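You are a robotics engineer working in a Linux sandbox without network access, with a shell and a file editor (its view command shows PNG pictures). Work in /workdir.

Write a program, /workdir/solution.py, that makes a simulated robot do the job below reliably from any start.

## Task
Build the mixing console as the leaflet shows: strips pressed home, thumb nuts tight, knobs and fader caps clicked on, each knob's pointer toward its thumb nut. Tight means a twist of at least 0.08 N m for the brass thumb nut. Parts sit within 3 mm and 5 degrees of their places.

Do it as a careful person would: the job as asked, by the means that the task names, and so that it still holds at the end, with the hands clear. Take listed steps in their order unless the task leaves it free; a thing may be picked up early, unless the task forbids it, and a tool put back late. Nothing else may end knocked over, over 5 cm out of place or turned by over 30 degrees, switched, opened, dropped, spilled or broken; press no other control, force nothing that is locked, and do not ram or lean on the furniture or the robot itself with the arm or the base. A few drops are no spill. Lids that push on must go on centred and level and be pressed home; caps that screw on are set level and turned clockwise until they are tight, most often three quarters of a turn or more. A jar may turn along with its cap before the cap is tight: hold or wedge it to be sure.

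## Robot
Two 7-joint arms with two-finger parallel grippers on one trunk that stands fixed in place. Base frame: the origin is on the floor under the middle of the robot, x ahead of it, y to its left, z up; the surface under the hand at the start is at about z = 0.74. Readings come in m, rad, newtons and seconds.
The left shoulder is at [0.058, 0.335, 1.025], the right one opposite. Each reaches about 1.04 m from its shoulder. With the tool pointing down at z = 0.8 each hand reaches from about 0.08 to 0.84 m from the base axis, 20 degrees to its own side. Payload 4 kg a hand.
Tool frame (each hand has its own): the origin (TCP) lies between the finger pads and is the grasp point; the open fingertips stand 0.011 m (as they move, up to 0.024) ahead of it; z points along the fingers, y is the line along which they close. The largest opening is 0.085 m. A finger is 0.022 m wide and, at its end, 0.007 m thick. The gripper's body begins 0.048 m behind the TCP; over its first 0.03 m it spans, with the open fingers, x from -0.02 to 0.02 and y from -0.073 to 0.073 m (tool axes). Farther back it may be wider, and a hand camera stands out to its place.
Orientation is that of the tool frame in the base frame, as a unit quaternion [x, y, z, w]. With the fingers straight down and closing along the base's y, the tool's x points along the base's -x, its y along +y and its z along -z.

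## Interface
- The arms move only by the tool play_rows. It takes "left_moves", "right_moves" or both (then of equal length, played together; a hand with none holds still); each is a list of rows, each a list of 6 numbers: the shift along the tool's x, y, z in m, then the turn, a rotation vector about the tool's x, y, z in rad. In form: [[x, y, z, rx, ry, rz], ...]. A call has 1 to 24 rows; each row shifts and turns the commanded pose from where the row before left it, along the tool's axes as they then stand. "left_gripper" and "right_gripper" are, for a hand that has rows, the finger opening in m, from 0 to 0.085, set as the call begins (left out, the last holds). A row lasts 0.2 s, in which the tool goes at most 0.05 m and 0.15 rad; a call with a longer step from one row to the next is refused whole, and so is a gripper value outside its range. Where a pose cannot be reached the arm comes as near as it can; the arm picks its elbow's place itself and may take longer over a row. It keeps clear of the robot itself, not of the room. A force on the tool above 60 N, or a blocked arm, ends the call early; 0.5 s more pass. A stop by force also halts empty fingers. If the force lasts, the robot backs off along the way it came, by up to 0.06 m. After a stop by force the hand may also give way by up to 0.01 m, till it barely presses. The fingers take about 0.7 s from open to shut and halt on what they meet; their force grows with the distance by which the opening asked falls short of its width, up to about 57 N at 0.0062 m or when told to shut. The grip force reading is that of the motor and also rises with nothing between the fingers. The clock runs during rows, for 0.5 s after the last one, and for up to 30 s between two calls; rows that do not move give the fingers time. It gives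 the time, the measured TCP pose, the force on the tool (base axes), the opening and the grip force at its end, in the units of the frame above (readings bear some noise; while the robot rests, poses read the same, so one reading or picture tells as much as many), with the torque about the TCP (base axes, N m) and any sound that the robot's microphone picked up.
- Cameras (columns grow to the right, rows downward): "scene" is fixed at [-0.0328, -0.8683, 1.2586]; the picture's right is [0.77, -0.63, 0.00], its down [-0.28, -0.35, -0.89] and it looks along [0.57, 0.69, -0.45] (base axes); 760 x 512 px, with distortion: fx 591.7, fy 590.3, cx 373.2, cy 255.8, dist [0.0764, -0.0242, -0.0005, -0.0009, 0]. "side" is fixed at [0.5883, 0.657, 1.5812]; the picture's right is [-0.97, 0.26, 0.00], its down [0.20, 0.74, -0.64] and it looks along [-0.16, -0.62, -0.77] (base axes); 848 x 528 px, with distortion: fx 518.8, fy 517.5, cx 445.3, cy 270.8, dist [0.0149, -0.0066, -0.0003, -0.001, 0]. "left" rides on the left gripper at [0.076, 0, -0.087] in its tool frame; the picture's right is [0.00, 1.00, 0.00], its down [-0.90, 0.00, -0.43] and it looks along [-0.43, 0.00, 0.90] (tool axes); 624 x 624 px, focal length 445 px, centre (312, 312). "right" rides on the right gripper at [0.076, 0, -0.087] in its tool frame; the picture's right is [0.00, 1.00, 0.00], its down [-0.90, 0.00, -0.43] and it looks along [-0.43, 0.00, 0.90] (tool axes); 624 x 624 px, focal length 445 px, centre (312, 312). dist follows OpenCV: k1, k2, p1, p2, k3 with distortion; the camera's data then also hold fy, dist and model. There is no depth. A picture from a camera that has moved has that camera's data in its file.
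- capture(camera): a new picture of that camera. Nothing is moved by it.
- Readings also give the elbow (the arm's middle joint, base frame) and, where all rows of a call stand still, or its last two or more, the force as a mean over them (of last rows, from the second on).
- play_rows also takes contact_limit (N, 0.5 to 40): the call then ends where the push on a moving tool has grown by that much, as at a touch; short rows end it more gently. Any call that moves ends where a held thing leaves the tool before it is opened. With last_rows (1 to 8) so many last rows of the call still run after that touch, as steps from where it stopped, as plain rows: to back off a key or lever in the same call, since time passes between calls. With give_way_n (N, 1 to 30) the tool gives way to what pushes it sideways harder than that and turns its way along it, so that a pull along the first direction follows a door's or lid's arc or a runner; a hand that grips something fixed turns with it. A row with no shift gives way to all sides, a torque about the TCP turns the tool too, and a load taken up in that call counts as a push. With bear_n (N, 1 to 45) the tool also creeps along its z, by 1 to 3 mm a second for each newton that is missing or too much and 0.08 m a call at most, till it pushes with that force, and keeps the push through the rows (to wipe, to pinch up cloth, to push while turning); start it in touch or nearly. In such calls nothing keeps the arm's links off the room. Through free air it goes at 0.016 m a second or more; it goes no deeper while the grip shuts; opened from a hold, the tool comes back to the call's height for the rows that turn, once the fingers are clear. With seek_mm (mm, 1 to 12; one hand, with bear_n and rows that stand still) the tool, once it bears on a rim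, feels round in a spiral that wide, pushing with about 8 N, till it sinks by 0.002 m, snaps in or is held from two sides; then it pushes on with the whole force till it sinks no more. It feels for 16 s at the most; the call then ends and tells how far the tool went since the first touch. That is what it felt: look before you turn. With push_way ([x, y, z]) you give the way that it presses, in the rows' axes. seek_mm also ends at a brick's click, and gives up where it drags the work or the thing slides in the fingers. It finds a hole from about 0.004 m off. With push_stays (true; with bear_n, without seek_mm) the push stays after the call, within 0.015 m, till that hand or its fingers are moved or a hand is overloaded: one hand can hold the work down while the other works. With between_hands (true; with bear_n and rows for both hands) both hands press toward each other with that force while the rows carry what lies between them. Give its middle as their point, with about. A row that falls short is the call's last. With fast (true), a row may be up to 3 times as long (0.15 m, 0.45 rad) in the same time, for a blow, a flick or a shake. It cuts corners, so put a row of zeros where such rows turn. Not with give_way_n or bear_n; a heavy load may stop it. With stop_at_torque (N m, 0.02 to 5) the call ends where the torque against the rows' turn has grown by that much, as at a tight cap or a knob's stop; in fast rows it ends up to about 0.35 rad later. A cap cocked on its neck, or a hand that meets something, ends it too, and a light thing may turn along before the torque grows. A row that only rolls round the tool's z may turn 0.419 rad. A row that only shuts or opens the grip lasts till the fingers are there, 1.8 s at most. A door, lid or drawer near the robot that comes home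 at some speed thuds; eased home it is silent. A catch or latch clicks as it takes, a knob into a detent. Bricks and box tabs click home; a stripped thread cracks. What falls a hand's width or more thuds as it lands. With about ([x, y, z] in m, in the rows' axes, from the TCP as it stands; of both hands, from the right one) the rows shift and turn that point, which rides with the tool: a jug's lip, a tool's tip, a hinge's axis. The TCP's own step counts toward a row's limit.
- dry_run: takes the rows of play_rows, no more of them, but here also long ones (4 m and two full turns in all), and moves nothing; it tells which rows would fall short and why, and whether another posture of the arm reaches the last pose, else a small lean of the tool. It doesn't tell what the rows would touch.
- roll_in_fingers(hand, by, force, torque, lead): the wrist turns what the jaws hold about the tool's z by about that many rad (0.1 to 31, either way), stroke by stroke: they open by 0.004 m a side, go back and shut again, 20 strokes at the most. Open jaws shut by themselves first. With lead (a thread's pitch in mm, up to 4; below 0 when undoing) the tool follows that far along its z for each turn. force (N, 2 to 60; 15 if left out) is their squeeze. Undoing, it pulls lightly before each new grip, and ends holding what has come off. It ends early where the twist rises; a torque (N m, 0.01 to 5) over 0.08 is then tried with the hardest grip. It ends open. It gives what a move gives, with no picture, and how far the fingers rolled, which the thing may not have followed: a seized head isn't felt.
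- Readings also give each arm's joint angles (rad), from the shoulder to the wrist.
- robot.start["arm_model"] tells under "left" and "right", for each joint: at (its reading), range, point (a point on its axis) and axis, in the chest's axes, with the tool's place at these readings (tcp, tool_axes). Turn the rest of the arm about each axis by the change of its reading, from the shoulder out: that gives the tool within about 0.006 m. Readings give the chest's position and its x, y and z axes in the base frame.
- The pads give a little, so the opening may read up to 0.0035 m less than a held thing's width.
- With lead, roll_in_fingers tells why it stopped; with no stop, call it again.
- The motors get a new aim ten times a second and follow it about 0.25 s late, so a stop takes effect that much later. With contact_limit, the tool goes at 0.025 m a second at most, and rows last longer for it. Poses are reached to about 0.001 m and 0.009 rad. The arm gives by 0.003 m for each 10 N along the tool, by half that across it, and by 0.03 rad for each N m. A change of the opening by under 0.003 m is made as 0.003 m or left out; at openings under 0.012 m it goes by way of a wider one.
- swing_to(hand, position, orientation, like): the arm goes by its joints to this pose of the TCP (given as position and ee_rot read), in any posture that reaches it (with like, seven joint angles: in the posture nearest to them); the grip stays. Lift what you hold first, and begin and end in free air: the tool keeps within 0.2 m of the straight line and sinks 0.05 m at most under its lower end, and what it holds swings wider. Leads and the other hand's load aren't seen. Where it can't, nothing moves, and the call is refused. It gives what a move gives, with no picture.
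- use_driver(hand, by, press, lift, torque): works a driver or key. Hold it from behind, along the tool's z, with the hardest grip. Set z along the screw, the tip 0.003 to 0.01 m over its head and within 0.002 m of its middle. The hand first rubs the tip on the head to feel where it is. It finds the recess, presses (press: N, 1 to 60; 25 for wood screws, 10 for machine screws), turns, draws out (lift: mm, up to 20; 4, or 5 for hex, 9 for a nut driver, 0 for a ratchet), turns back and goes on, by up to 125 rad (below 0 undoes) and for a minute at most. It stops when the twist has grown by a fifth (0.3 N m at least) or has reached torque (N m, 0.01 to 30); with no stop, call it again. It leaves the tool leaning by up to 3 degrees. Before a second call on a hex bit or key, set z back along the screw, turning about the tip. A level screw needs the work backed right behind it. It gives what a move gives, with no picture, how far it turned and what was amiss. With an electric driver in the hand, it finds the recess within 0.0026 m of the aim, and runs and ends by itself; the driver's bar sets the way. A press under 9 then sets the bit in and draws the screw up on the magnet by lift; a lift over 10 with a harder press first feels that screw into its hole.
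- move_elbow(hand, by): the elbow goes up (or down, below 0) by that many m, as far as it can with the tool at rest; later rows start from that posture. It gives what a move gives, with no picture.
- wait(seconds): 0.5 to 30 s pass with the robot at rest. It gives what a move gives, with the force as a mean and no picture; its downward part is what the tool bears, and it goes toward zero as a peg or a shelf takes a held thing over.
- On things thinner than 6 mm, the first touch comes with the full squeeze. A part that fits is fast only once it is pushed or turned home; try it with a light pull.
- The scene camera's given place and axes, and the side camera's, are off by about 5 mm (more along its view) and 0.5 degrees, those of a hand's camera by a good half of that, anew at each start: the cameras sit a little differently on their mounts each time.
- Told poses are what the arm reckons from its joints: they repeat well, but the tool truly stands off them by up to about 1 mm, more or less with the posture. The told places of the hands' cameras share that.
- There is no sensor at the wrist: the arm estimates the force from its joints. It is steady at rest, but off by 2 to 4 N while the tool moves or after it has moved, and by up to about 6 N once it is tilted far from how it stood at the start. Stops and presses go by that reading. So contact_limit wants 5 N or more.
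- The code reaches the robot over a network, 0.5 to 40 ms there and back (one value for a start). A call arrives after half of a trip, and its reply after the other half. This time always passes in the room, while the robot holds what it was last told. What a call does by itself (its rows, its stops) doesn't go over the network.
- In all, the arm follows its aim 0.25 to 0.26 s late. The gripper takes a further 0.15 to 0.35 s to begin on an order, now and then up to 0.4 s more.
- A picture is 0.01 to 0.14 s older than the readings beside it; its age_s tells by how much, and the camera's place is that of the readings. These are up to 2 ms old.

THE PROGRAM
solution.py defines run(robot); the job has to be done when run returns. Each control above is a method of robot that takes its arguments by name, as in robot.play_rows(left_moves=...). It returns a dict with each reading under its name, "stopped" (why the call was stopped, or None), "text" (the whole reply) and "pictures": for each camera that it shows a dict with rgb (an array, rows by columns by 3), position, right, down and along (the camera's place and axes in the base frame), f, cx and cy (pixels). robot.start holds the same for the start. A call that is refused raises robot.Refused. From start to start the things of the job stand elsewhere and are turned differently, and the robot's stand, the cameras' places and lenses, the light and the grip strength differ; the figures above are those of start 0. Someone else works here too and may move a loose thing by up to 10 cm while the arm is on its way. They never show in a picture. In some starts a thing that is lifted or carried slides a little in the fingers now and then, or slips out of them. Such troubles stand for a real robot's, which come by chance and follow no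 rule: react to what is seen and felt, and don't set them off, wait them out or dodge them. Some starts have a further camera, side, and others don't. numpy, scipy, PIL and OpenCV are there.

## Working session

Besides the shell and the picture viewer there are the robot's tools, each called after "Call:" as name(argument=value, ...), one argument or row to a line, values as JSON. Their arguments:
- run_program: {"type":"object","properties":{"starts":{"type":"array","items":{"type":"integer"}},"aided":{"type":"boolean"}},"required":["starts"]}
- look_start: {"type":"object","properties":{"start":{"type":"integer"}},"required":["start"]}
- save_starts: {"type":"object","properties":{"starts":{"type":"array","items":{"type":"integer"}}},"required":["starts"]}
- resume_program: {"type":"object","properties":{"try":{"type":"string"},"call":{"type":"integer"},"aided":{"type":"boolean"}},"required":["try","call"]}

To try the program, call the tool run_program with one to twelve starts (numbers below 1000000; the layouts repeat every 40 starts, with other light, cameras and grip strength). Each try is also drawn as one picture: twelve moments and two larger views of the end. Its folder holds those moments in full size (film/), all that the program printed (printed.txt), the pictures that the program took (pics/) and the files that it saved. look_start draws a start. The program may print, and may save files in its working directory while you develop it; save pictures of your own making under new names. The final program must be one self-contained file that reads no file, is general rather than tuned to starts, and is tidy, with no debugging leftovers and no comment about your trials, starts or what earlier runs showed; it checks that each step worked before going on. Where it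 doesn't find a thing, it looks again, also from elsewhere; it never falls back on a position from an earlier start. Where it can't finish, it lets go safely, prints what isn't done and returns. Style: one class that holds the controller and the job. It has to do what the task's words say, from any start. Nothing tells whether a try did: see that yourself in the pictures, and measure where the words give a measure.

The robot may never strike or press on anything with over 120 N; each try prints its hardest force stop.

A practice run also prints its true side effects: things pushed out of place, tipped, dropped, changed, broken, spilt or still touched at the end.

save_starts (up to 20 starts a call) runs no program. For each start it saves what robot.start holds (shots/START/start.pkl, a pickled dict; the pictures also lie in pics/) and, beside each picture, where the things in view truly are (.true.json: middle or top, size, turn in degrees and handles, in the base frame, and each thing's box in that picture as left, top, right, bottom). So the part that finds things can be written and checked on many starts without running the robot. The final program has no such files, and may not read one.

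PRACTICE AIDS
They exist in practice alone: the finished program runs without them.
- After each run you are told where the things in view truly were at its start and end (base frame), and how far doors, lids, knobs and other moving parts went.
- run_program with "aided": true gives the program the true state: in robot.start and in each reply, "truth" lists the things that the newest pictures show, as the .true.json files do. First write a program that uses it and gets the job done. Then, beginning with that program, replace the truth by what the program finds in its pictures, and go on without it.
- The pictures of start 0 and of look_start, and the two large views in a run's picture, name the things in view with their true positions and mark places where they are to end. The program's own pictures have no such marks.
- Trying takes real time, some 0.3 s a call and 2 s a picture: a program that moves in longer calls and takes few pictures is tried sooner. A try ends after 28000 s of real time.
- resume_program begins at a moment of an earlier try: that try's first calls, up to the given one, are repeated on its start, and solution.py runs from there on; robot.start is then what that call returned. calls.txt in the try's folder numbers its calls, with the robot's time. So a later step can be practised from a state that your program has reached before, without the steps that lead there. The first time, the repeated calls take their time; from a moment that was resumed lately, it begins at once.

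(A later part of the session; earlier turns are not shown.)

```bash
cd /workdir && cat src/c_find.py
```

```text
# Finding things

# How strongly a pixel of each sort (table, own colour, other colour, grey, wood, dark) speaks for a paint.
EVIDENCE = {GREY: (-1.5, -1, -2, 1.5, -1, 0.4), MIRROR: (-0.3, -1, -2, 1.2, -1, 0.5), STEEL: (-0.5, -1, -1, 1, -1, 0),
            WOOD: (-1, -2, -2, -1, 2, 0), DARK: (-2, -1, -1, -0.3, -0.5, 1), BLACK: (-1, -0.3, -0.3, 0.3, -0.3, 1),
            WHITE: (0, -1, -1, 0.5, -1, -1), **{colour: (-2, 5, -3, -1, -1, -0.7) for colour in COLOURS}}


@lru_cache(maxsize=None)
def evidence_table():
    table = np.zeros((HAND + 1, DARK + 1))
    for paint, (plain, own, other, *rest) in EVIDENCE.items():
        table[paint] = [plain, *(own if colour == paint else other for colour in COLOURS), *rest]
    return table


def patch(view, points, count):
    """About so many pixels, in a grid that covers the points as the view shows them."""
    pixels = project(view, points)
    low, high = np.clip(pixels.min(0), 0, view.size - 1), np.clip(pixels.max(0), 0, view.size - 1)
    step = max(0.7, np.sqrt(np.prod(high - low) / count))
    grid = np.meshgrid(*(np.arange(a, b + 0.01, step) for a, b in zip(low, high)))
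    return np.stack(grid, -1), step


def scorer(view, points, others, count=2500):
    """A function that tells how well a thing near the points explains the view, in square centimetres."""
    pixels, step = patch(view, points, count)
    eye, pixels = view.frame[:3, 3], pixels.reshape(-1, 2)
    rays, sorts = rays_through(view, pixels), view.sorts[nearest(view, pixels)]
    free_length, behind, _ = cast(eye, rays, [view.hand, *others])
    table = evidence_table()

    def score(thing):
        length, paint, owner = cast(eye, rays, [thing])
        shown = (owner == 0) & (length < free_length) & (behind != PAPER)
        gain = table[paint[shown], sorts[shown]] - np.maximum(table[behind[shown], sorts[shown]], 0)
        return float(gain @ (length[shown] * step / view.focal * 100) ** 2)
    return score


def cube(centre, half):
    return centre + np.array(list(product((-1, 1), repeat=3))) * half


def blobs(mask):
    """The patches in a mask: their outlines, areas, centres, and the middles of their thickest parts."""
    mask = cv2.morphologyEx(mask.astype(np.uint8), cv2.MORPH_CLOSE, np.ones((3, 3), np.uint8))
    found = []
    for outline in cv2.findContours(mask, cv2.RETR_EXTERNAL, cv2.CHAIN_APPROX_SIMPLE)[0]:
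        if cv2.contourArea(outline) < 25:
            continue
        moments = cv2.moments(cv2.convexHull(outline))
        left, top, width, height = cv2.boundingRect(outline)
        depth = cv2.distanceTransform(np.pad(mask[top:top + height, left:left + width], 1), cv2.DIST_L2, 3)
        found.append(SimpleNamespace(
            outline=outline[:, 0].astype(float), area=moments["m00"], thickness=2 * depth.max(),
            centre=np.array([moments["m10"], moments["m01"]]) / moments["m00"],
            core=np.argwhere(depth >= 0.75 * depth.max()).mean(0)[::-1] + [left - 1, top - 1]))
    return found


def scale_at(view, point):
    """The size in m of a pixel at a point."""
    return (point - view.frame[:3, 3]) @ view.frame[:3, 2] / view.focal


def find_console(views):
    """The console, from any two of its coloured bay labels that lie the right way apart."""
    guesses = []
    for view in views:
        labels = [(colour, on_level(view, blob.centre, TABLE_Z + 50.5 * MM), blob.area)
                  for colour in COLOURS for blob in blobs(view.sorts == colour)]
        labels = [(colour, place) for colour, place, area in labels
                  if 250e-6 < area * scale_at(view, place) ** 2 < 800e-6]
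        for (first, a), (second, b) in combinations(labels, 2):
            if first != second and abs(np.linalg.norm(b - a) - (BAY_X[second] - BAY_X[first]) * MM) < 5 * MM:
                axes = yawed(np.arctan2(b[1] - a[1], b[0] - a[0]))
                label = np.array([(BAY_X[first] + BAY_X[second]) / 2, -91.7, 50.5]) * MM
                guess = make_thing("console", None, pose(axes, (a + b) / 2 - axes @ label))
                guesses.append((scorer(view, apply(guess.frame, guess.shape.corners), [])(guess), guess))
    score, console = max(guesses, key=lambda guess: guess[0], default=(0, None))
    return console if score > 100 else None


def find_leaflet(views, others):
    """The leaflet, from the line along which its white board stands on the table."""
    cell, half = 4 * MM, 170
    plan = np.stack([*np.meshgrid(*[np.arange(-half, half + 1) * cell] * 2), np.full((2 * half + 1,) * 2, TABLE_Z)], -1)
    plan[..., 0] += 0.7
    total, seen = np.zeros(plan.shape[:2], np.float32), np.zeros(plan.shape[:2], np.float32)
    for view in views:
        pixels, eye = project(view, plan), view.frame[:3, 3]
        shown = inside(view, pixels)
        shown[shown] = cast(eye, unit(plan[shown] - eye), [view.hand, *others])[2] < 0
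        white = (view.sorts == GREY) & (view.tones[..., 0] > -0.45)
        total += shown * sample(white.astype(np.float32) - (view.sorts == TABLE), pixels)
        seen += shown
    whiteness, best = total / np.maximum(seen, 1), (1.1, None)
    x, y = np.meshgrid(*[np.arange(-65, 66) * cell] * 2)
    for yaw in np.radians(np.arange(-180, 0.1, 1.5)):
        across, back = np.abs(x * np.cos(yaw) + y * np.sin(yaw)), y * np.cos(yaw) - x * np.sin(yaw)
        board = (across < LEAFLET_WIDTH / 2) & (np.abs(back - 0.008) < 0.008)
        front = (across < LEAFLET_WIDTH / 2) & (np.abs(back + 0.008) < 0.008)
        beside = (np.abs(across - LEAFLET_WIDTH / 2 - 0.02) < 0.02) & (np.abs(back - 0.008) < 0.008)
        pattern = (board / board.sum() - 0.4 * front / front.sum() - 0.6 * beside / beside.sum()).astype(np.float32)
        _, score, _, (column, row) = cv2.minMaxLoc(cv2.filter2D(whiteness, -1, pattern, borderType=cv2.BORDER_CONSTANT))
        if score > best[0]:
            frame = pose(yawed(yaw) @ rotation([-LEAFLET_LEAN, 0, 0]), plan[row, column])
            best = score, make_thing("leaflet", None, frame)
    return best[1]


def stray_masks(view, others):
    """For each colour: the pixels that show it although none of the known things accounts for that."""
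    grid = np.stack(np.meshgrid(*(np.arange(1.0, size, 3) for size in view.size)), -1)
    paints = cast(view.frame[:3, 3], rays_through(view, grid.reshape(-1, 2)), [view.hand, *others])[1]
    paints = np.kron(paints.reshape(grid.shape[:2]), np.ones((3, 3), int))[:view.size[1], :view.size[0]]
    bridge = int(np.clip(9 * MM / scale_at(view, on_level(view, view.centre, DECK_Z)), 3, 31)) | 1
    masks = {}
    for colour in COLOURS:
        known = np.isin(paints, (colour, PAPER, BRASS if colour == YELLOW else colour))
        known |= (paints == WOOD) & (view.tones[..., 1] < 0.7) & (colour == RED)
        stray = (view.sorts == colour) & (cv2.dilate(known.astype(np.uint8), np.ones((7, 7), np.uint8)) == 0)
        stray = cv2.morphologyEx(stray.astype(np.uint8), cv2.MORPH_OPEN, np.ones((2, 2), np.uint8))
        stray = cv2.morphologyEx(stray, cv2.MORPH_CLOSE, cv2.getStructuringElement(cv2.MORPH_ELLIPSE, (bridge, bridge)))
        masks[colour] = (stray > 0) & (view.sorts == colour)
    return masks


def level_under(view, pixel, height, console):
    """The level on which a thing lies that shows at a pixel with a point this high: the table or the console."""
    local = apply(inverse(console.frame), on_level(view, pixel, DECK_Z + height))
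    return DECK_Z if (np.abs(local - console.shape.centre) < console.shape.half)[:2].all() else TABLE_Z


def triangulate(views, colour, place, others):
    """The point near a place at which all views show the most of a stray colour; None if there is none."""
    span = np.arange(-0.05, 0.051, 2.5 * MM)
    grid = np.stack(np.meshgrid(place[0] + span, place[1] + span, TABLE_Z + 0.065 + 1.2 * span), -1)
    grid, votes = grid.reshape(len(span), -1, 3), 1.0
    for view in views:
        stray = stray_masks(view, others)[colour].astype(np.float32)
        density = cv2.GaussianBlur(stray, (0, 0), 5 * MM / scale_at(view, place))
        votes = votes * (0.1 + sample(density, project(view, grid)))
    best = grid.reshape(-1, 3)[votes.argmax()]
    crest = (votes > 0.85 * votes.max()) & (np.linalg.norm(grid - best, axis=-1) < 0.02)
    return grid[crest].mean(0) if votes.max() ** (1 / len(views)) > 0.35 else None


def climb(thing, score, steps):
    """Moves a thing for as long as its score rises, by three shifts and three turns of these sizes at most."""
    best = score(thing)
    moves = np.kron(np.diag(steps)[np.flatnonzero(steps)], [[1], [-1]])
    for share in (1, 0.5, 0.25):
        for _ in range(4):
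            before = best
            for move in moves * share:
                other = turned(thing, move[3:], handle(thing), move[:3])
                value = score(other)
                if value > best:
                    best, thing = value, other
            if best == before:
                break
    return thing


def end_for_end(strip):
    return turned(strip, np.pi * strip.frame[:3, 2], handle(strip))


def strip_scorer(views, place, others):
    scores = [scorer(view, cube(place, [0.125, 0.125, 0.05]), others, 3500) for view in views]
    return lambda strip: sum(score(strip) for score in scores)


def strip_at(colour, axes, pixel, view, level):
    """A strip that rests on a level with its tab at a pixel."""
    strip = resting("strip", colour, axes, np.zeros(2), level)
    return moved(strip, shifted(strip.frame, on_level(view, pixel, handle(strip)[2]) - handle(strip)))


def best_strip(guesses, views, others, steps):
    """The best that some guesses of a strip's pose lead to, either way round, with its score."""
    found = []
    for strip in guesses:
        near = [view for view in views if inside(view, project(view, handle(strip)), -40)]
        score = strip_scorer(near, handle(strip), others)
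        strip = climb(strip, score, steps)
        strip = max(strip, climb(end_for_end(strip), score, steps), key=score)
        found.append((score(strip), strip))
    return max(found, key=lambda guess: guess[0], default=(0, None))


def find_strip(views, colour, others):
    """A loose strip, from the patches of its colour that may be its tab; the others begin with the console."""
    guesses = []
    for view in views:
        for blob in blobs(stray_masks(view, others)[colour]):
            level = level_under(view, blob.core, 35 * MM, others[0])
            place = on_level(view, blob.core, level + 35 * MM)
            metal = np.isin(view.sorts[nearest(view, patch(view, cube(place, 0.025), 400)[0])], (GREY, DARK))
            if not 4 * MM < blob.thickness * scale_at(view, place) < 30 * MM or metal.mean() < 0.1:
                continue
            score = strip_scorer([view], place, others)
            for underside in undersides("strip"):
                strips = [strip_at(colour, yawed(yaw) @ lying_on(underside), blob.core, view, level)
                          for yaw in np.radians(range(0, 360, 12))]
                guesses.append(max(((score(strip), strip) for strip in strips), key=lambda guess: guess[0]))
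    guesses = [strip for _, strip in sorted(guesses, key=lambda guess: -guess[0])[:4]]
    score, strip = best_strip(guesses, views, others, [4 * MM, 4 * MM, 0, 0, 0, 0.05])
    if score < 25:
        return None
    strip.sure = clearance(strip) < MM
    return strip


def inspect_strip(views, colour, place, others):
    """A strip in any pose with its tab near a place, from close views of it; None if there is none."""
    tab = triangulate(views, colour, place, others)
    if tab is None:
        return None
    guesses, score = [], strip_scorer(views, tab, others)
    for yaw, pitch, lie in product(range(0, 360, 15), (-15, 0, 15), range(-84, 85, 28)):
        strip = make_thing("strip", colour, pose(Rotation.from_euler("ZXY", [yaw, pitch, lie], True).as_matrix()))
        guesses.append(moved(strip, shifted(strip.frame, tab - handle(strip))))
    value, strip = best_strip(sorted(guesses, key=score)[-4:], views, others, [3 * MM] * 3 + [0.08] * 3)
    fit = fit_edges(views, [strip], others, [0.004] * 3 + [0.06] * 3, (12, 8, 5, 3))
    return moved(strip, fit.frame) if value > 25 and fit.share > 0.4 else None


def examine_strip(view, strip, others):
    """A strip near its pose in the map, measured in a close view; None if it does not lie so."""
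    fit = fit_edges([view], [strip], others, [0.006, 0.006, 0.001, 0.005, 0.005, 0.08], (16, 9, 5, 3))
    seen, score = moved(strip, fit.frame), strip_scorer([view], handle(strip), others)
    return seen if fit.share > 0.45 and fit.count > 60 and score(seen) > max(score(end_for_end(seen)), 0) else None


def faces(part, eye, rays):
    """For rays toward a small part: whether each hits it, the paint there, and the surface's normal."""
    solids, axes = part.shape.solids, part.frame[:3, :3]
    origin, local = (eye - part.frame[:3, 3]) @ axes, rays @ axes
    lengths = ray_lengths(origin, local, solids[:, :3], solids[:, 3:6], solids[:, 6] > 0)
    first, length = solids[lengths.argmin(1)], lengths.min(1)
    hit = np.isfinite(length)
    offset = origin + local * np.where(hit, length, 0)[:, None] - first[:, :3]
    normal = np.sign(offset) * (np.abs(offset) > first[:, 3:6] - 1e-6)
    flank = (first[:, 6] > 0) & (normal[:, 2] == 0)
    normal[flank, :2] = offset[flank, :2] / first[flank, 3:4]
    return hit, first[:, 7], normal * hit[:, None]


def view_meter(view, centre, colour, others):
    """A function that tells how badly a small part at about this centre matches one view, from 0 up.

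    The part's shading, its marks and each kind of ground are filled with the tones that suit them best.
    The share of the picture's variation that is then left counts, and so does a wrong hue.
    """
    pixels, step = patch(view, cube(centre, [0.016, 0.016, 0.012]), 1700)
    eye, rays = view.frame[:3, 3], rays_through(view, pixels.reshape(-1, 2))
    free_length, behind, _ = cast(eye, rays, [view.hand, *others])
    usable = free_length > np.linalg.norm(centre - eye) - 5 * MM
    if usable.sum() < 300:
        return lambda part: 1.0
    tones = sample(view.tones, pixels).reshape(-1, 3)[usable] * [0.3, 1, 1]
    coloured = view.sorts[nearest(view, pixels)][usable] == colour
    grounds = behind[:, None] == np.unique(behind[usable])

    def filled(regions):
        regions = regions.reshape(*pixels.shape[:2], -1).astype(np.float32)
        regions = cv2.GaussianBlur(regions, (0, 0), max(0.4, 1.1 / step)).reshape(len(rays), -1)[usable]
        return regions, np.linalg.solve(regions.T @ regions + 0.05 * np.eye(regions.shape[1]), regions.T @ tones)

    regions, fills = filled(grounds)
    variation = max(np.sum((regions @ fills - tones) ** 2), 1e-6)

    def mismatch(part):
        hit, paint, normal = faces(part, eye, rays)
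        marks = np.c_[hit & (paint == WHITE), hit & (paint == BLACK)]
        regions, fills = filled(np.c_[marks, hit, normal, grounds & ~hit[:, None]])
        fills[:2] *= fills[:2, :1] * [[1], [-1]] > 0
        body = (regions[:, 2] > 0.9) & coloured
        if body.sum() < 0.07 * regions[:, 2].sum() + 5:
            return 1.0
        off_hue = np.abs(tones[body].mean(0) - TONES[part.colour or BRASS])[1] * (0.6 if colour == YELLOW else 0.1)
        return float(np.sum((regions @ fills - tones) ** 2) / variation + off_hue)
    return mismatch


def mismatch_meter(views, centre, colour, others):
    meters = [view_meter(view, centre, colour, others) for view in views]
    return lambda part: sum(meter(part) for meter in meters) / len(meters)


def spun(part, angle):
    return moved(part, part.frame @ pose(yawed(angle)))


def aim_pointer(views, knob):
    """The knob, turned about its axis to where the views show its pointer."""
    form, turns, ridge = PARTS[knob.kind], np.radians(np.arange(0, 360, 3)), 0
    line = np.array([[side, form.width * share, form.height + 0.3] for side in (0, -2.2, 2.2)
                     for share in np.linspace(0.15, 0.38, 7)]) * MM
    points = np.array([apply(spun(knob, turn).frame, line) for turn in turns])
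    contrast = unit(TONES[BLACK if knob.colour == YELLOW else WHITE] - TONES[knob.colour])
    for view in views:
        facing = max(0, unit(view.frame[:3, 3] - middle(knob)) @ knob.frame[:3, 2])
        marked = (sample(view.tones, project(view, points)) @ contrast).reshape(len(turns), 3, -1)
        ridge += facing * np.mean(marked[:, 0] - 0.5 * marked[:, 1:].mean(1) - 0.5 * marked[:, 1:].max(1), axis=1)
    return spun(knob, turns[ridge.argmax()])


def collar_doubt(views, part):
    """How much close views speak against a standing nut's way up: only its underside shows a collar."""
    if part.kind != "nut" or abs(part.frame[2, 2]) < 0.9:
        return 0
    radii, axes = np.linspace(5, 8.5, 15) * MM, part.frame[:3, :3] * np.sign(part.frame[2, 2])
    spokes = np.array([axes @ yawed(angle)[:, 0] for angle in np.radians(range(0, 360, 10))])
    face = middle(part) + 7.3 * MM * axes[:, 2] + radii[:, None, None] * spokes
    shades = np.array([sample(view.tones, project(view, face))[..., 0] for view in views])
    ringed = np.percentile(detrend(shades, axis=1).std(1), 75, axis=1) > 0.025
    return 0.12 * np.mean(ringed == (part.frame[2, 2] > 0))


def part_guesses(views, colour, kinds, place, level, others, postures=None):
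    """For each kind of small part and each of its postures: the pose at a place that suits the views best."""
    mismatch, guesses = mismatch_meter(views, place, colour, others), []
    adrift = len(views) > 1 and level > TABLE_Z
    for kind in kinds:
        for underside in undersides(kind)[:postures]:
            turns = kind == "cap" or underside[2] == 0
            parts = [resting(kind, None if kind == "nut" else colour, yawed(yaw) @ lying_on(underside), place, level)
                     for yaw in np.radians(range(0, 180, 15) if turns else [0])]
            steps = [MM, MM, MM * adrift, 0.12 * adrift, 0.12 * adrift, 0.12 * turns]
            part = min(parts, key=mismatch)
            for half_turn in range(2 if underside[2] == 0 else 1):
                part = climb(turned(part, np.pi * half_turn * UP, middle(part)), lambda other: -mismatch(other), steps)
                guess = aim_pointer(views, part) if "knob" in kind else part
                guess.doubt = mismatch(guess) + (0 if postures else collar_doubt(views, guess))
                guesses.append(guess)
    return sorted(guesses, key=lambda guess: guess.doubt)


def part_blobs(view, others):
    """The stray patches of colour that may be whole small parts; the others begin with the console."""
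    found, eye = [], view.frame[:3, 3]
    for colour, mask in stray_masks(view, others).items():
        for blob in blobs(mask):
            blob.colour, blob.level = colour, level_under(view, blob.centre, 9 * MM, others[0])
            blob.place = on_level(view, blob.centre, blob.level + 9 * MM)
            size = scale_at(view, blob.place)
            length, paint, owner = cast(eye, rays_through(view, blob.outline), [view.hand, *others])
            hidden = (length < np.linalg.norm(blob.place - eye) - 0.01) | (paint == BLACK) & (owner == 1)
            if (120e-6 < blob.area * size ** 2 < 1100e-6 and np.ptp(blob.outline, axis=0).max() * size < 45 * MM
                    and inside(view, blob.outline, 2).all() and hidden.mean() < 0.2 and on_table(blob.place)):
                found.append(blob)
    return found


def on_table(place):
    return 0.2 < place[0] < 1.15 and abs(place[1]) < 0.75


def identify(view, blob, kinds, others):
    """The small part that a view shows at a patch; it is sure if it plainly stands on the table."""
    part = part_guesses([view], blob.colour, kinds, blob.place, blob.level, others, 1)[0]
    part.sure = part.doubt < 0.3 and blob.level == TABLE_Z
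    part.doubt += range_doubt(view, blob.place)
    return part


def range_doubt(view, place):
    return 0.5 * np.linalg.norm(place - view.frame[:3, 3])


def inspect_part(views, colour, kinds, place, others):
    """A small part in any pose near a place, from close views of it; None if there is none."""
    centre = triangulate(views, colour, place, others)
    if centre is None:
        return None
    level = TABLE_Z if centre[2] < TABLE_Z + 0.02 else centre[2] - 9 * MM
    part = part_guesses(views, colour, kinds, centre, level, others)[0]
    if part.kind != "cap" and not is_upright(part):
        part = spun(part, np.arctan2(part.frame[2, 0], -part.frame[2, 1]))
    return part if part.doubt < 0.6 else None


def is_gone(view, part, things):
    """Whether a view shows that a loose part is no longer where the map has it."""
    others = [thing for thing in things if thing is not part]
    near = np.linalg.norm(middle(part) - view.frame[:3, 3]) < 0.55
    if not near or not inside(view, project(view, middle(part))) or visible_share(view, part, others) < 0.75:
        return False
    if part.kind == "strip":
        return scorer(view, apply(part.frame, part.shape.corners), others)(part) < 0
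    pixels = nearest(view, project(view, apply(part.frame, part.shape.surface)))
    glaring = part.kind == "nut" and np.ptp(view.tones[pixels][:, 0]) > 0.8
    return np.mean(view.sorts[pixels] == (part.colour or YELLOW)) < 0.08 and not glaring


def examine_part(view, part, kinds, others):
    """A small part near its pose in the map, measured in a close view; None if it does not lie so."""
    colour, place = part.colour or YELLOW, middle(part)
    if is_upright(part) and clearance(part) < MM:
        places = [blob.place for blob in part_blobs(view, others) if blob.colour == colour]
        places = [place] + [other for other in places if 2.5 * MM < np.linalg.norm(other - place) < 0.015]
        guesses = [part_guesses([view], colour, kinds, other, TABLE_Z, others)[0] for other in places]
        seen = min(guesses, key=lambda guess: guess.doubt)
        if seen.kind != part.kind or not is_upright(seen) or seen.doubt > 0.45:
            return None
        turn = np.arctan2(*(seen.frame[:3, :2].T @ part.frame[:3, 0])[::-1])
        seen = spun(seen, {"nut": turn, "cap": np.pi * (abs(turn) > np.pi / 2)}.get(seen.kind, 0))
    else:
        mismatch = mismatch_meter([view], place, colour, others)
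        seen = climb(part, lambda other: -mismatch(other), [MM, MM, 0, 0, 0, 0])
        if mismatch(seen) > 0.7:
            return None
    fit = fit_edges([view], [seen], others, [0.002, 0.002, 0, 0, 0, 0.1 * (seen.kind != "nut")], (5, 3))
    return moved(part, fit.frame)


def repointed(view, part):
    """A knob turned to where a view shows its pointer, if that is far from where it was taken to be."""
    if "knob" not in part.kind:
        return part
    aimed = aim_pointer([view], part)
    return aimed if aimed.frame[:3, 0] @ part.frame[:3, 0] < np.cos(0.25) else part


def trued(view, part, fit):
    """The fit of a part; that of a knob is made finer by the direction in which its pointer runs."""
    if "knob" not in part.kind:
        return fit
    form = PARTS[part.kind]
    across, along = np.meshgrid(np.linspace(-2.6, 2.6, 53), np.linspace(1.5, form.width / 2 - 2, 12))
    points = apply(fit.frame, np.stack([across, along, np.full_like(across, form.height + 0.3)], -1) * MM)
    rgb = sample(view.rgb, project(view, points))
    marked = rgb @ (np.median(rgb[:, 23:30], (0, 1)) - np.median(rgb[:, [0, 1, 2, -3, -2, -1]], (0, 1)))
    marked -= np.maximum(marked[:, :3].mean(1), marked[:, -3:].mean(1))[:, None]
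    middles = np.average(across, 1, np.maximum(marked - 0.15 * marked.max(1, keepdims=True), 1e-6))
    slant = -theilslopes(middles, along[:, 0])[0]
    return moved(fit, fit.frame @ pose(yawed(slant))) if abs(slant) < 0.08 else fit


def fit_in_hand(view, part, others):
    """Measures a held part, which may have shifted or turned a little between the fingers."""
    axes = view.hand.frame[:3, :3]
    if part.kind == "strip":
        return fit_edges([view], [part], others, [0.002, 0.001, 0.001, 0.01, 0.03, 0.01], (12, 6, 3), axes)
    turn = {"nut": 0, "cap": 0.01}.get(part.kind, 0.08)
    for _ in range(6):
        fit = fit_edges([view], [part], others, [0.002, 0.0005, 0, 0, 0, turn], (10, 5, 3), axes)
        part = moved(part, fit.frame)
        if abs(fit.shift[5]) < 0.035:
            break
    return trued(view, part, fit)


def fit_seated(view, part, others):
    """Measures a part that should be in its seat."""
    slack = [MM, MM, MM, 0, 0, 0.15 * (part.kind != "nut")]
    return trued(view, part, fit_edges([view], [repointed(view, part)], others, slack, (8, 5, 3, 3)))
```

```bash
cd /workdir && cat src/d_plan.py
```

```text
# Planning

SHOULDERS = {"left": np.array([0.058, 0.335, 1.025]), "right": np.array([0.058, -0.335, 1.025])}
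IDLE_ELBOWS = {"left": np.array([0.31, -0.32, 1.35]), "right": np.array([0.31, 0.32, 1.35])}  # Those of the other arm.
UPPER_ARM, FOREARM, HAND_LENGTH, FULL_STRETCH = 0.421, 0.314, 0.3095, 0.726
LEAST_LEAN = 0.2  # With the upper arm nearer to upright than this, the shoulder may swing round.
DOWN = np.diag([-1.0, 1.0, -1.0])
CAMERA = np.array([0.076, 0.0, -0.087])
HOVER = 0.07
UPRIGHT, LYING, INVERTED = range(3)
RELAY_COST = 5.0  # What it costs to set a part down and pick it up once more.
PLAN_CELL, PLAN_CORNER, PLAN_SHAPE = 5 * MM, np.array([-0.1, -1.0]), (400, 300)
# How high over its seat a part is stopped when it misses its bay, stud, shaft or lever.
ENTRY = {"strip": 39.5 * MM, "nut": 10.7 * MM, "large knob": 10.4 * MM, "small knob": 10.4 * MM, "cap": 8.7 * MM}


def backed(frames, distance):
    """Tool poses drawn back along the fingers."""
    return frames @ pose(origin=(0, 0, -distance))


def posture(hand, frames):
    """The arm with its elbow up: its wrist's place, its room from the other arm, its bend, twist and roll."""
    x, y, z = np.moveaxis(frames[..., :3, :3], -1, 0)
    wrist = frames[..., :3, 3] - HAND_LENGTH * z
    stretch, out = np.linalg.norm(wrist - SHOULDERS[hand], axis=-1), unit(wrist - SHOULDERS[hand])
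    side = unit(np.cross(UP, out))
    dip = np.arccos(np.clip((stretch ** 2 + FOREARM ** 2 - UPPER_ARM ** 2) / (2 * stretch * FOREARM), -1, 1))[..., None]
    forearm = out * np.cos(dip) - np.cross(out, side) * np.sin(dip)
    hinge = unit(np.cross(forearm, z))
    upper = unit(wrist - FOREARM * forearm - SHOULDERS[hand])
    return SimpleNamespace(wrist=wrist, stretch=stretch, room=np.linalg.norm(wrist - IDLE_ELBOWS[hand], axis=-1),
                           lean=np.arcsin((np.cross(UP, upper) * side).sum(-1)),
                           bend=np.arccos(np.clip((forearm * z).sum(-1), -1, 1)),
                           twist=np.arccos(np.clip((hinge * side).sum(-1), -1, 1)),
                           roll=np.arctan2(-(hinge * x).sum(-1), -(hinge * y).sum(-1)))


def strain(hand, frames):
    """How awkward tool poses are for an arm: near 0 when easy, infinite when out of its range."""
    arm = posture(hand, frames)
    able = ((arm.stretch < FULL_STRETCH) & (arm.stretch > 0.29) & (arm.wrist[..., 0] > 0.24) & (arm.room > 0.22)
            & (arm.bend > 0.3) & (arm.bend < 1.93) & (arm.lean > LEAST_LEAN)
            & (arm.twist < 1.7) & (np.abs(arm.roll) < 2.8))
    cost = ((arm.stretch - 0.51) / 0.21) ** 8 + (arm.roll / 2.8) ** 8 + (0.24 / arm.room) ** 8 + 0.4 * arm.twist ** 2
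    return np.where(able, cost, np.inf)


def working_strain(hand, frames, height=HOVER):
    """The strain of coming to tool poses along the fingers, which should be level and have to point downward."""
    worst = np.maximum(strain(hand, frames), strain(hand, backed(frames, height)))
    return np.where(frames[..., 2, 2] < -0.3, worst + 2 * (1 + frames[..., 2, 2]) + 6 * frames[..., 2, 1] ** 2, np.inf)


def crowding(frame, opening, others):
    """How tight it is for an open hand to come to a pose along its fingers; infinite if it would touch."""
    points = np.vstack([apply(backed(frame, back), shape("hand", opening).surface) for back in (0, 0.012, 0.03, HOVER)])
    room = distance_to(points, others, 0.012) if points[:, 2].min() > TABLE_Z + MM else 0
    return 3 * (1 - room / 0.012) ** 2 + 3 * max(0, 2.5 - room / MM) if room > 0.8 * MM else np.inf


def blindness(frame, part, others):
    """The share of a part that other things hide from the camera of a hand that hovers over this pose."""
    eye = apply(backed(frame, HOVER), CAMERA)
    points = apply(part.frame, part.shape.corners * 0.7 + part.shape.centre * 0.3)
    return np.mean(cast(eye, unit(points - eye), others)[0] < np.linalg.norm(points - eye, axis=1) - 2 * MM)


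def grasp_pair(closing, along, tip, width, play, rests, cost=0.0, final=False):
    """A way to hold a part, with the camera on either side; directions and mm are in the part's frame.

    The rests tell in which postures the part can be set down so, and its underside in each.
    A final grasp is one with which it can be fitted.
    """
    origin = tip * MM - along * tip_reach(width * MM)
    return [SimpleNamespace(frame=pose(np.c_[np.cross(y, along), y, along], origin), width=width * MM, rests=rests,
                            opening=round((width + play) * MM, 3), cost=cost, final=final) for y in (closing, -closing)]


def strip_grasps():
    """A strip is held by the faces of its tab, by the tab's ends to turn it over, or lying by its body."""
    found, (x, y, _) = [], np.eye(3)
    for tilt in np.radians([0, -25, 25, -45, 45]):
        tip = np.array([0, TAB_Y + 6 * np.sin(tilt), 47 + 11 * abs(np.sin(tilt))])
        found += grasp_pair(x, rotation(x * tilt) @ -UP, tip, 6.7, 14, {UPRIGHT: -UP}, final=tilt == 0)
    for tilt in np.radians([0, -25, 25, -45, 45, -60, 60, -72, 72, -84, 84]):
        tip = np.array([-5.5 * np.sin(tilt), TAB_Y, 46 + 11 * abs(np.sin(tilt))])
        along = rotation(y * tilt) @ -UP
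        downs = enumerate((-UP, rotation(y * np.copysign(STRIP_LIE, tilt)) @ -UP))
        found += grasp_pair(y, along, tip, 24, 9, {rank: down for rank, down in downs if along @ down > 0.3}, 0.3)
    for side, place in product((-1, 1), (-47.5, 25)):
        rests = {LYING: rotation(y * side * STRIP_LIE) @ -UP}
        found += grasp_pair(UP, -side * x, np.array([-side * 2, place, PLATE_TOP / 2]), PLATE_TOP, 7, rests, 2.0)
        for tilt, skew in product(np.radians([0, -25, 25, -45, 45]), (0, 0.12, 0.24)):
            axes = rotation(y * side * skew) @ yawed(tilt)
            tip = np.array([side * (4 + 11 * abs(np.sin(tilt)) - 22 * skew), place, PLATE_TOP / 2])
            found += grasp_pair(axes @ UP, axes @ x * -side, tip, PLATE_TOP, 8 + 25 * skew, rests, 3 + 25 * skew)
    return found


def part_grasps(kind):
    """A small part is held by its sides or its ends, as deeply as its rests allow; in tight places less so."""
    found, form = [], PARTS[kind]
    tilts = np.array([11, 22, 35, 45, 55, 68, 79, 90, 101, 112, 125, 135, 145, 158, 169])
    for angle, tilt in product(range(0, 180, 90 if kind == "cap" else 15), np.radians([0, *tilts, *-tilts, 180])):
        closing = yawed(np.radians(angle))[:, 0]
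        width, depth = np.roll([form.width, 23.8 if kind == "cap" else form.width], angle // 90)
        along, side = rotation(closing * tilt) @ -UP, np.cross(UP, closing) * np.sign(tilt)
        downs = {rank: down for rank, down in enumerate((-UP, side, UP)) if along @ down > 0.55}
        for rests in [downs] + [{rank: downs[rank]} for rank in downs if len(downs) > 1]:
            tip, turning = 9 * along, len(rests) > 1
            for rank, down in rests.items():
                margin = 1.5 if turning else 5.5 if kind == "nut" and tilt == 0 else 3.8
                corner = tip @ down + 11 * np.linalg.norm(np.cross(along, down))
                tip = tip - down * max(0, corner + margin - (depth if rank == LYING else form.height) / 2)
            tip, final = tip + UP * form.height / 2, tilt == 0 and (kind == "nut" or abs(angle - 90) > 55)
            found += grasp_pair(closing, along, tip, width, 12, rests, 0.5 * turning, final)
            found += grasp_pair(closing, along, tip, width, 5, rests, 1.5 + 0.5 * turning, final)
            steep = along @ down > 0.97
            for shallow, aside in product((0, 4), (-7, 0, 7)) if steep else ():
                edge = tip - shallow * along + aside * unit(np.cross(np.cross(down, np.cross(closing, along)), down))
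                found += grasp_pair(closing, along, edge, width, 5, rests, 3.0)
                if abs(tilt) == np.pi / 2:
                    found += grasp_pair(UP, along, tip - shallow * along + aside * closing, form.height, 6, rests, 3.0)
    return found


@lru_cache(maxsize=None)
def grasps(kind):
    """All ways to hold a kind of part, each with only those rests in which the hand clears the table."""
    found, body = strip_grasps() if kind == "strip" else part_grasps(kind), shape(kind, RED).surface
    for grasp in found:
        hand = apply(grasp.frame, shape("hand", grasp.opening).surface)
        grasp.rests = {rank: down for rank, down in grasp.rests.items()
                       if (hand @ down).max() < (body @ down).max() - MM}
    return found


def fitting_options(kind, goal, others):
    """The hands and grasps with which a part can be brought into its seat, each with its cost."""
    options = []
    for grasp in grasps(kind):
        frame = goal @ grasp.frame
        costs = [(grasp.cost + float(working_strain(hand, frame, ENTRY[kind])), hand) for hand in HANDS if grasp.final]
        if any(cost < np.inf for cost, _ in costs):
            tight = crowding(frame, round(grasp.width + 8 * MM, 3), others)
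            options += [(cost + tight, hand, grasp) for cost, hand in costs if cost + tight < np.inf]
    return sorted(options, key=lambda option: option[0])


def picking_options(part, choices, others, effort, count):
    """The cheapest of some hands and grasps with which a part can be picked up where it lies."""
    frames = part.frame @ np.array([grasp.frame for _, _, grasp in choices]).reshape(-1, 4, 4)
    by_hand = {hand: working_strain(hand, frames) + effort(hand, frames) for hand in HANDS}
    costs = [cost + by_hand[hand][index] for index, (cost, hand, _) in enumerate(choices)]
    options = []
    for index in np.argsort(costs):
        if costs[index] == np.inf or len(options) == count and costs[index] > options[-1][0]:
            break
        _, hand, grasp = choices[index]
        cost = costs[index] + crowding(frames[index], grasp.opening, others)
        if cost < np.inf:
            options.append((cost + 4 * blindness(frames[index], part, others), hand, grasp))
            options = sorted(options, key=lambda option: option[0])[:count]
    return options


def plan_cells(points):
    """The columns and rows of points in the plans of the table."""
    return np.clip((points[..., :2] - PLAN_CORNER) / PLAN_CELL, 0, np.array(PLAN_SHAPE[::-1]) - 1).astype(np.int32)


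def height_plan(things):
    """A plan of the table that holds the height of each thing over its outline."""
    heights = np.zeros(PLAN_SHAPE, np.float32)
    for corners in sorted((apply(thing.frame, thing.shape.corners) for thing in things), key=lambda c: c[:, 2].max()):
        cv2.fillConvexPoly(heights, cv2.convexHull(plan_cells(corners)), corners[:, 2].max() - TABLE_Z)
    return heights


def free_rests(part, underside, bench, others):
    """Poses in which a part may be set down on the bench, and a cost for the nearness of other things."""
    on_bench = cv2.fillConvexPoly(np.zeros(PLAN_SHAPE, np.uint8), plan_cells(bench), 1)
    gaps = cv2.distanceTransform((height_plan(others) == 0).astype(np.uint8), cv2.DIST_L2, 5) * PLAN_CELL * on_bench
    places = np.argwhere(gaps[::5, ::5] > 0.025)[:, ::-1] * 5 * PLAN_CELL + PLAN_CORNER
    spins = [resting(part.kind, part.colour, yawed(yaw) @ lying_on(underside), np.zeros(2)).frame
             for yaw in np.radians(range(0, 360, 20))]
    rests = np.array(spins)[:, None].repeat(len(places), 1)
    rests[..., :2, 3] += places
    rests = rests.reshape(-1, 4, 4)
    spine = part.shape.centre + np.outer(np.linspace(-1, 1, 7), [0, part.shape.half[1], 0])
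    cells = plan_cells((rests[:, None, :3, :3] @ spine[..., None])[..., 0] + rests[:, None, :3, 3])
    gap = gaps[cells[..., 1], cells[..., 0]].min(1) - part.shape.half[0 if underside[2] < -0.9 else 2]
    return rests[gap > 0.015], 2 * np.maximum(1 - gap[gap > 0.015] / 0.06, 0)


def plan_rest(part, picks, onward, underside, bench, others):
    """The best pick and place on the bench for a part, so that it can be taken on from there."""
    rests, costs = free_rests(part, underside, bench, others)
    if not picks or not onward or len(rests) == 0:
        return None
    onward_costs = np.array([cost + working_strain(hand, rests @ grasp.frame) for cost, hand, grasp in onward])
    costs = costs + onward_costs.min(0) + 2 * np.linalg.norm(rests[:, :2, 3] - part.frame[:2, 3], axis=1)
    totals = np.array([costs + cost + working_strain(hand, rests @ grasp.frame)
                       + 0.15 * rolling(hand, part.frame @ grasp.frame, rests @ grasp.frame)
                       for cost, hand, grasp in picks])
    for pick, rest in zip(*np.unravel_index(np.argsort(totals, axis=None)[:1200:3], totals.shape)):
        (_, hand, grasp), (_, _, regrasp) = picks[pick], onward[onward_costs[:, rest].argmin()]
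        roomy = (crowding(rests[rest] @ hold.frame, hold.opening, others) < 1 for hold in (grasp, regrasp))
        if totals[pick, rest] < np.inf and all(roomy):
            return SimpleNamespace(hand=hand, grasp=grasp, rest=rests[rest])
    return None


def rolling(hand, start, goal):
    return np.abs(posture(hand, goal).roll - posture(hand, start).roll)


def plan_relay(part, rank, fittings, bench, others, effort):
    """The cost and plan of setting a part down in a posture, so that it can then be brought into a better one."""
    choices = [(grasp.cost, hand, grasp) for grasp in grasps(part.kind) for hand in HANDS if rank in grasp.rests]
    picks = picking_options(part, choices, others, effort, 8)
    for cost, _, first in picks:
        underside = first.rests[rank]
        alike = [choice for choice in picks if choice[2].rests[rank] @ underside > 0.999]
        onward = [(0, hand, grasp) for _, hand, grasp in choices if grasp.rests[rank] @ underside > 0.999
                  and grasp.frame[:3, 2] @ grasp.rests.get(rank - 1, np.zeros(3)) > 0.45]
        plan = plan_rest(part, alike, fittings[:8] if rank == UPRIGHT else onward, underside, bench, others)
        if plan is not None:
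            return cost, plan
    return np.inf, None


def plan_part(part, goal, fixed, loose, bench, effort):
    """How to take a part: straight to its seat, or else first to a better place or posture on the bench."""
    others = fixed + [other for other in loose if other is not part]
    fittings = fitting_options(part.kind, goal, fixed)
    direct = [(cost - fittings[0][0] + 0.1 * rolling(hand, part.frame @ grasp.frame, goal @ grasp.frame), hand, grasp)
              for cost, hand, grasp in fittings if part.frame[2, 2] > 0.9]
    least, best = np.inf, None
    for least, hand, grasp in picking_options(part, direct, others, effort, 1):
        best = SimpleNamespace(hand=hand, grasp=grasp, rest=None)
    for rank in (UPRIGHT, LYING, INVERTED):
        if fittings and least > (rank + 1) * RELAY_COST:
            cost, plan = plan_relay(part, rank, fittings, bench, others, effort)
            if cost + (rank + 1) * RELAY_COST < least:
                least, best = cost + (rank + 1) * RELAY_COST, plan
    return best


def plan_drag(part, others, effort):
    """Where closed fingertips touch a part, and a shift on its level after which it could be gripped."""
    body = apply(part.frame, part.shape.surface)
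    top = np.r_[middle(part)[:2], body[:, 2].max() + tip_reach(0)]
    touches = [pose(yawed(yaw) @ DOWN, top + aside * yawed(yaw)[:, axis])
               for yaw, aside, axis in product(np.radians(range(0, 360, 15)), (0, -0.005, 0.005), (0, 1))]
    grips = [(grasp.cost, hand, grasp) for grasp, hand in product(grasps(part.kind), HANDS)
             if grasp.rests and (part.frame @ grasp.frame)[2, 2] < -0.97]
    ways = []
    for heading, reach in product(np.radians(range(0, 360, 15)), np.arange(0.012, 0.09, 0.012)):
        steps = np.outer(np.arange(0, reach + MM, 0.006), yawed(heading)[:, 0])
        after = moved(part, shifted(part.frame, steps[-1]))
        drop = cast(middle(after), -UP[None], others)[0][0] - (middle(part)[2] - body[:, 2].min())
        if drop < 5 * MM and distance_to((body + steps[1:, None]).reshape(-1, 3) + MM * UP, others) > -MM:
            ways += [(cost + 40 * reach, steps) for cost, _, _ in picking_options(after, grips, others, effort, 1)]
    for _, steps in sorted(ways, key=lambda way: way[0]):
        rooms = [max(crowding(shifted(touch, step), 0, others) for step in steps) for touch in touches]
        cost, hand, index = min((rooms[index] + 200 * np.linalg.norm(touch[:3, 3] - top) + effort(hand, touch)
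                                 + working_strain(hand, touch), hand, index)
                                for index, touch in enumerate(touches) for hand in HANDS)
        if cost < np.inf:
            return SimpleNamespace(hand=hand, touch=touches[index], shift=steps[-1])
    return None


def tool_frame(numbers):
    """A tool pose from its place, its lean from upright about x and y, and its spin."""
    return pose(rotation([*numbers[3:5], 0]) @ yawed(numbers[5]) @ DOWN, numbers[:3])


def tool_numbers(frame):
    lean = unit(np.cross(-UP, frame[:3, 2])) * np.arccos(np.clip(-frame[2, 2], -1, 1))
    upright = rotation(-lean) @ frame[:3, :3] @ DOWN
    return np.r_[frame[:3, 3], lean[:2], np.arctan2(upright[1, 0], upright[0, 0])]


def aloft(hand, frame, load, floor):
    """The nearest tool pose that is in reach and keeps the load's points over the floor, a plan of heights."""
    for _ in range(2):
        points = apply(frame, load)
        frame = shifted(frame, UP * max(0, np.max(TABLE_Z + floor[tuple(plan_cells(points).T[::-1])] - points[:, 2])))
        span = frame[:3, 3] - HAND_LENGTH * frame[:3, 2] - SHOULDERS[hand]
        flat = np.linalg.norm(span[:2])
        near, far, past_elbow = np.sqrt(np.maximum(np.array([0.28, FULL_STRETCH + 2 * MM, FOREARM]) ** 2 - (
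            span[2] - np.array([0, 0, UPPER_ARM * np.cos(LEAST_LEAN)])) ** 2, 0))
        allowed = np.clip(flat, max(near, UPPER_ARM * np.sin(LEAST_LEAN) + past_elbow), far)
        frame = shifted(frame, np.r_[span[:2] * (allowed / flat - 1), 0])
    return frame


def plan_route(hand, start, goal, roll, load, floor, tall, carrying):
    """Tool poses that lead up, across and down, within the wrist's roll and clear of tall things.

    What is carried stays low and goes gently, so that it would not fall far.
    """
    ends = [aloft(hand, frame, load, floor) for frame in (start, goal)]
    (first, last), stride = (tool_numbers(frame) for frame in ends), 0.028 if carrying else 0.044
    if carrying:
        first[2] = last[2] = min(first[2], last[2])
    spin, best = wrapped(last[5] - first[5]), (1.0, None)
    detours = ([0, 0, 0], [-0.1, 0, 0], [-0.2, 0, 0.05], [-0.1, 0, 0.2])
    for detour, turn in product(detours, (spin, spin - np.sign(spin) * 2 * np.pi)):
        last[5], aside = first[5] + turn, np.r_[detour, 0, 0, 0]
        keys, frames = [first, first + aside, last + aside, last], ends[:1]
        for a, b in zip(keys, keys[1:]):
            count = int(np.ceil(max(np.linalg.norm((b - a)[:3]) / stride, np.linalg.norm((b - a)[3:]) / 0.135)))
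            frames += [aloft(hand, tool_frame(a + (b - a) * (i + 1) / count), load, floor) for i in range(count)]
        if carrying:
            heights = maximum_filter1d([frame[2, 3] for frame in frames], 3)
            frames = [aloft(hand, shifted(frame, UP * (z - frame[2, 3])), load, floor)
                      for frame, z in zip(frames, heights)]
        arm = posture(hand, np.array([start, *frames]))
        rolls = np.unwrap(arm.roll) - arm.roll[0] + roll
        room = distance_to(np.vstack([apply(frame, load) for frame in frames]), tall, 0.015)
        fault = (max(0, np.abs(rolls).max() - 3) + max(0, arm.bend.max() - 2) + max(0, 0.15 - arm.bend.min())
                 + 10 * max(0, 0.2 - arm.wrist[:, 0].min(), 0.18 - arm.room.min()) + 70 * (0.015 - room))
        best = min(best, (fault, frames + [goal]), key=lambda route: route[0])
        if fault < 1e-6:
            break
    return best[1]


def vantage(hand, point, distance, roll, others):
    """A tool pose that points at a place with this wrist roll, and leans no more than it has to."""
    out = unit((point - SHOULDERS[hand]) * [1, 1, 0])
    for lean in sorted(np.arange(-0.4, 0.95, 0.1), key=abs):
        axes = rotation(np.cross(out, UP) * lean) @ yawed(np.arctan2(out[1], out[0]) + np.pi - roll) @ DOWN
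        frame = backed(pose(axes, point), distance)
        if strain(hand, frame) < 1 and distance_to(apply(frame, shape("hand", 0.085).surface), others) >= 0.03:
            return frame
    return None


def worst_stretch(console_frames):
    """For poses of the console: how far the nearer arm has to stretch for the farthest seat."""
    tools = np.array([backed(seat_of(kind, bay) @ grasps(kind)[0].frame, ENTRY[kind]) for kind, bay in SEATS])
    return np.min([posture(hand, console_frames[..., None, :, :] @ tools).stretch for hand in HANDS], axis=0).max(-1)


def plan_console(console, home, others):
    """A pose for the console, close to its home, in which the arms reach all its seats."""
    shifts = [(x, y, 0) for x, y in product(np.arange(-0.04, 0.041, 0.005), repeat=2) if np.hypot(x, y) < 0.043]
    motions = list(product(shifts, np.radians(np.arange(-18, 19, 3))))
    frames = np.array([pose(yawed(turn) @ home[:3, :3], home[:3, 3] + shift) for shift, turn in motions])
    costs = np.array([10 * np.linalg.norm(shift) + 8 * abs(turn) for shift, turn in motions])
    costs += 400 * np.maximum(worst_stretch(frames) - 0.708, 0)
    points = np.vstack([apply(other.frame, other.shape.surface[::2]) for other in others])
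    best = np.argsort(costs)[:150]
    crowded = [200 * (0.012 - distance_to(points, [moved(console, frames[index])], 0.012)) for index in best]
    return frames[best[np.argmin(costs[best] + crowded)]]
```

```bash
cd /workdir && cat dev/vt.py; cat dev/t24.py; ls -d */ | head -20; ls tries 2>/dev/null | tail -5; nproc
```

```text
import sys,pickle,glob,json,time
exec(''.join(open(f'/workdir/src/{n}.py').read() for n in ('a_shapes','b_vision','c_find','d_plan')))
np.set_printoptions(suppress=True,linewidth=200,precision=3)
def load(f): return pickle.load(open(f,'rb'))
def view_of(pic,tone,mount=np.eye(4),hand=None):
    if 'tcp' in pic:
        p,R=pic['tcp']; h=hand or ('left' if np.allclose(pic['reading']['left_position'],p) else 'right'); w=pic['reading'][h+'_width']
    else: p,R,w=pic['_tcp']
    return make_view(pic,mount,tone,make_thing('hand',round(max(w,0),3),pose(R,p)))
def overlay(view,things,others=(),scale=2,reach=3,crop=None):
    im=cv2.resize(view.rgb.astype(np.uint8)[:,:,::-1],None,fx=scale,fy=scale,interpolation=cv2.INTER_CUBIC)
    for t in things:
        e=find_edges(view,[t],[o for o in list(things)+list(others) if o is not t],reach)
        for p,f,g in zip(project(view,e.points),e.found,e.good):
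            q=tuple(int(v) for v in np.round(((p+0.5)*scale-0.5)*16)); 
            ok=g and np.linalg.norm(p-f)<1.2
            cv2.circle(im,q,14,(0,255,0) if ok else (255,0,255),-1,cv2.LINE_AA,4)
    return im
def survey_pics(s):
    st=load(f'/workdir/shots/{s}/start.pkl'); out={}
    for h in HANDS:
        p=dict(st['pictures'][h]); p['_tcp']=(np.array(st[h+'_position']),Rotation.from_quat(st[h+'_ee_rot']).as_matrix(),0.085)
        out[h]=[p]+[load(f'/workdir/runs/008_start{s}/s{k}{h[0]}.pkl') for k in range(3)]
    return out
def truth(s):
    return json.load(open(f'/workdir/shots/{s}/pics/000_scene.true.json'))['things']
PAL=np.array([[200,180,130],[255,0,0],[255,255,0],[0,200,0],[0,0,255],[170,170,200],[120,50,20],[40,40,40]],np.uint8)
def unpack(t):
    if isinstance(t, dict) and "_thing" in t: return SimpleNamespace(**{k: unpack(v) for k, v in t.items() if k != "_thing"}, **({"shape": shape(t["kind"], t["colour"])} if "kind" in t else {}))
    if isinstance(t, list): return [unpack(x) for x in t]
    if isinstance(t, dict): return {k: unpack(v) for k, v in t.items()}
    return t
def yaw_of(f): return np.degrees(np.arctan2(-f[0, 1], f[1, 1]))
def brief(f): return "[%.1f %.1f %.1f|%.1f t%.1f]" % (*(f[:3, 3] * 1000), yaw_of(f), np.degrees(np.arccos(min(1, abs(f[2, 2])))))
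def replay(run,n):
    d=load(f'/workdir/runs/{run}/v{n:03d}.pkl'); S=SimpleNamespace(**unpack(d['state'])); pic=dict(d['pic'],rgb=cv2.imdecode(d['png'],1))
    S.assembly=[S.console]+[moved(p,S.console.frame@p.frame) for p in S.fitted.values()]
    S.fixed=S.assembly+([S.leaflet] if S.leaflet else []); S.truth=d['truth']; S.by=d['by']
    return make_view(pic,S.mounts[S.hand],S.tones[S.hand],make_thing('hand',d['opening'],d['tool'])),S
exec(open('/workdir/dev/vt.py').read())
import re,collections
stat=collections.defaultdict(lambda:[0,0,0]); P=[]
for run in sys.argv[1:]:
    T=open(run+'/log.txt').read()
    for b in T.split('\n pick ')[1:]:
        m=re.match(r'(.*?) \[\S+ \S+ (\S+)\|\S+ t(\S+)\] (\w+) tool \[.*?t(\S+)\]',b)
        kind,z,t,h,tt=m.groups(); post='lie' if float(t)>45 else 'inv' if 750<float(z)<762 and kind!='strip' else 'up' if float(z)<745 or kind=='strip' else 'deck'
        k=('strip' if kind=='strip' else 'part',post,int(round(float(tt)/15)*15)); stat[k][0]+=1
        head=b.split('== bring')[0].split('INSPECT')[0]
        if 'REPLAN' in head: stat[k][1 if head.split('REPLAN')[0].count('PIC')>1 else 2]+=1
    for b in T.split('== bring ')[1:]:
        name=b.split(' call')[0]
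        if 'knob' not in name: continue
        for n,fits in re.findall(r'PIC v(\d+) check_seat\n((?:      fit.*\n)+)',b):
            d=load(f'{run}/v{int(n):03d}.pkl')
            if not d['truth']: continue
            size,_,col=name.split(); tr={t['name']:t for t in d['truth']}
            k=tr.get(f'{size} {col} knob'); c=tr.get('console frame')
            if k and c:
                e=(k['yaw']-c['yaw']+180)%360-180; me=np.degrees(float(fits.strip().split('\n')[-1].split(']')[0].split()[-1])/1000)
                P.append((me,e,size=='large',col,run,n))
for k in sorted(stat): print(k,'picks %d misgrips %d replans %d'%tuple(stat[k]))
A=np.array([p[:3] for p in P],float)
for big in (1,0):
    a=A[A[:,2]==big]; print(big,len(a),'meas sd %.2f true sd %.2f diff mean %.2f sd %.2f max %.1f'%(a[:,0].std(),a[:,1].std(),(a[:,1]-a[:,0]).mean(),(a[:,1]-a[:,0]).std(),np.abs(a[:,1]-a[:,0]).max()))
for p in P:
    if abs(p[0])>2.2 or abs(p[1])>2.5: print('%.1f'%p[0],*p[1:])
dev/
pics/
runs/
shots/
src/
start0/
2
```

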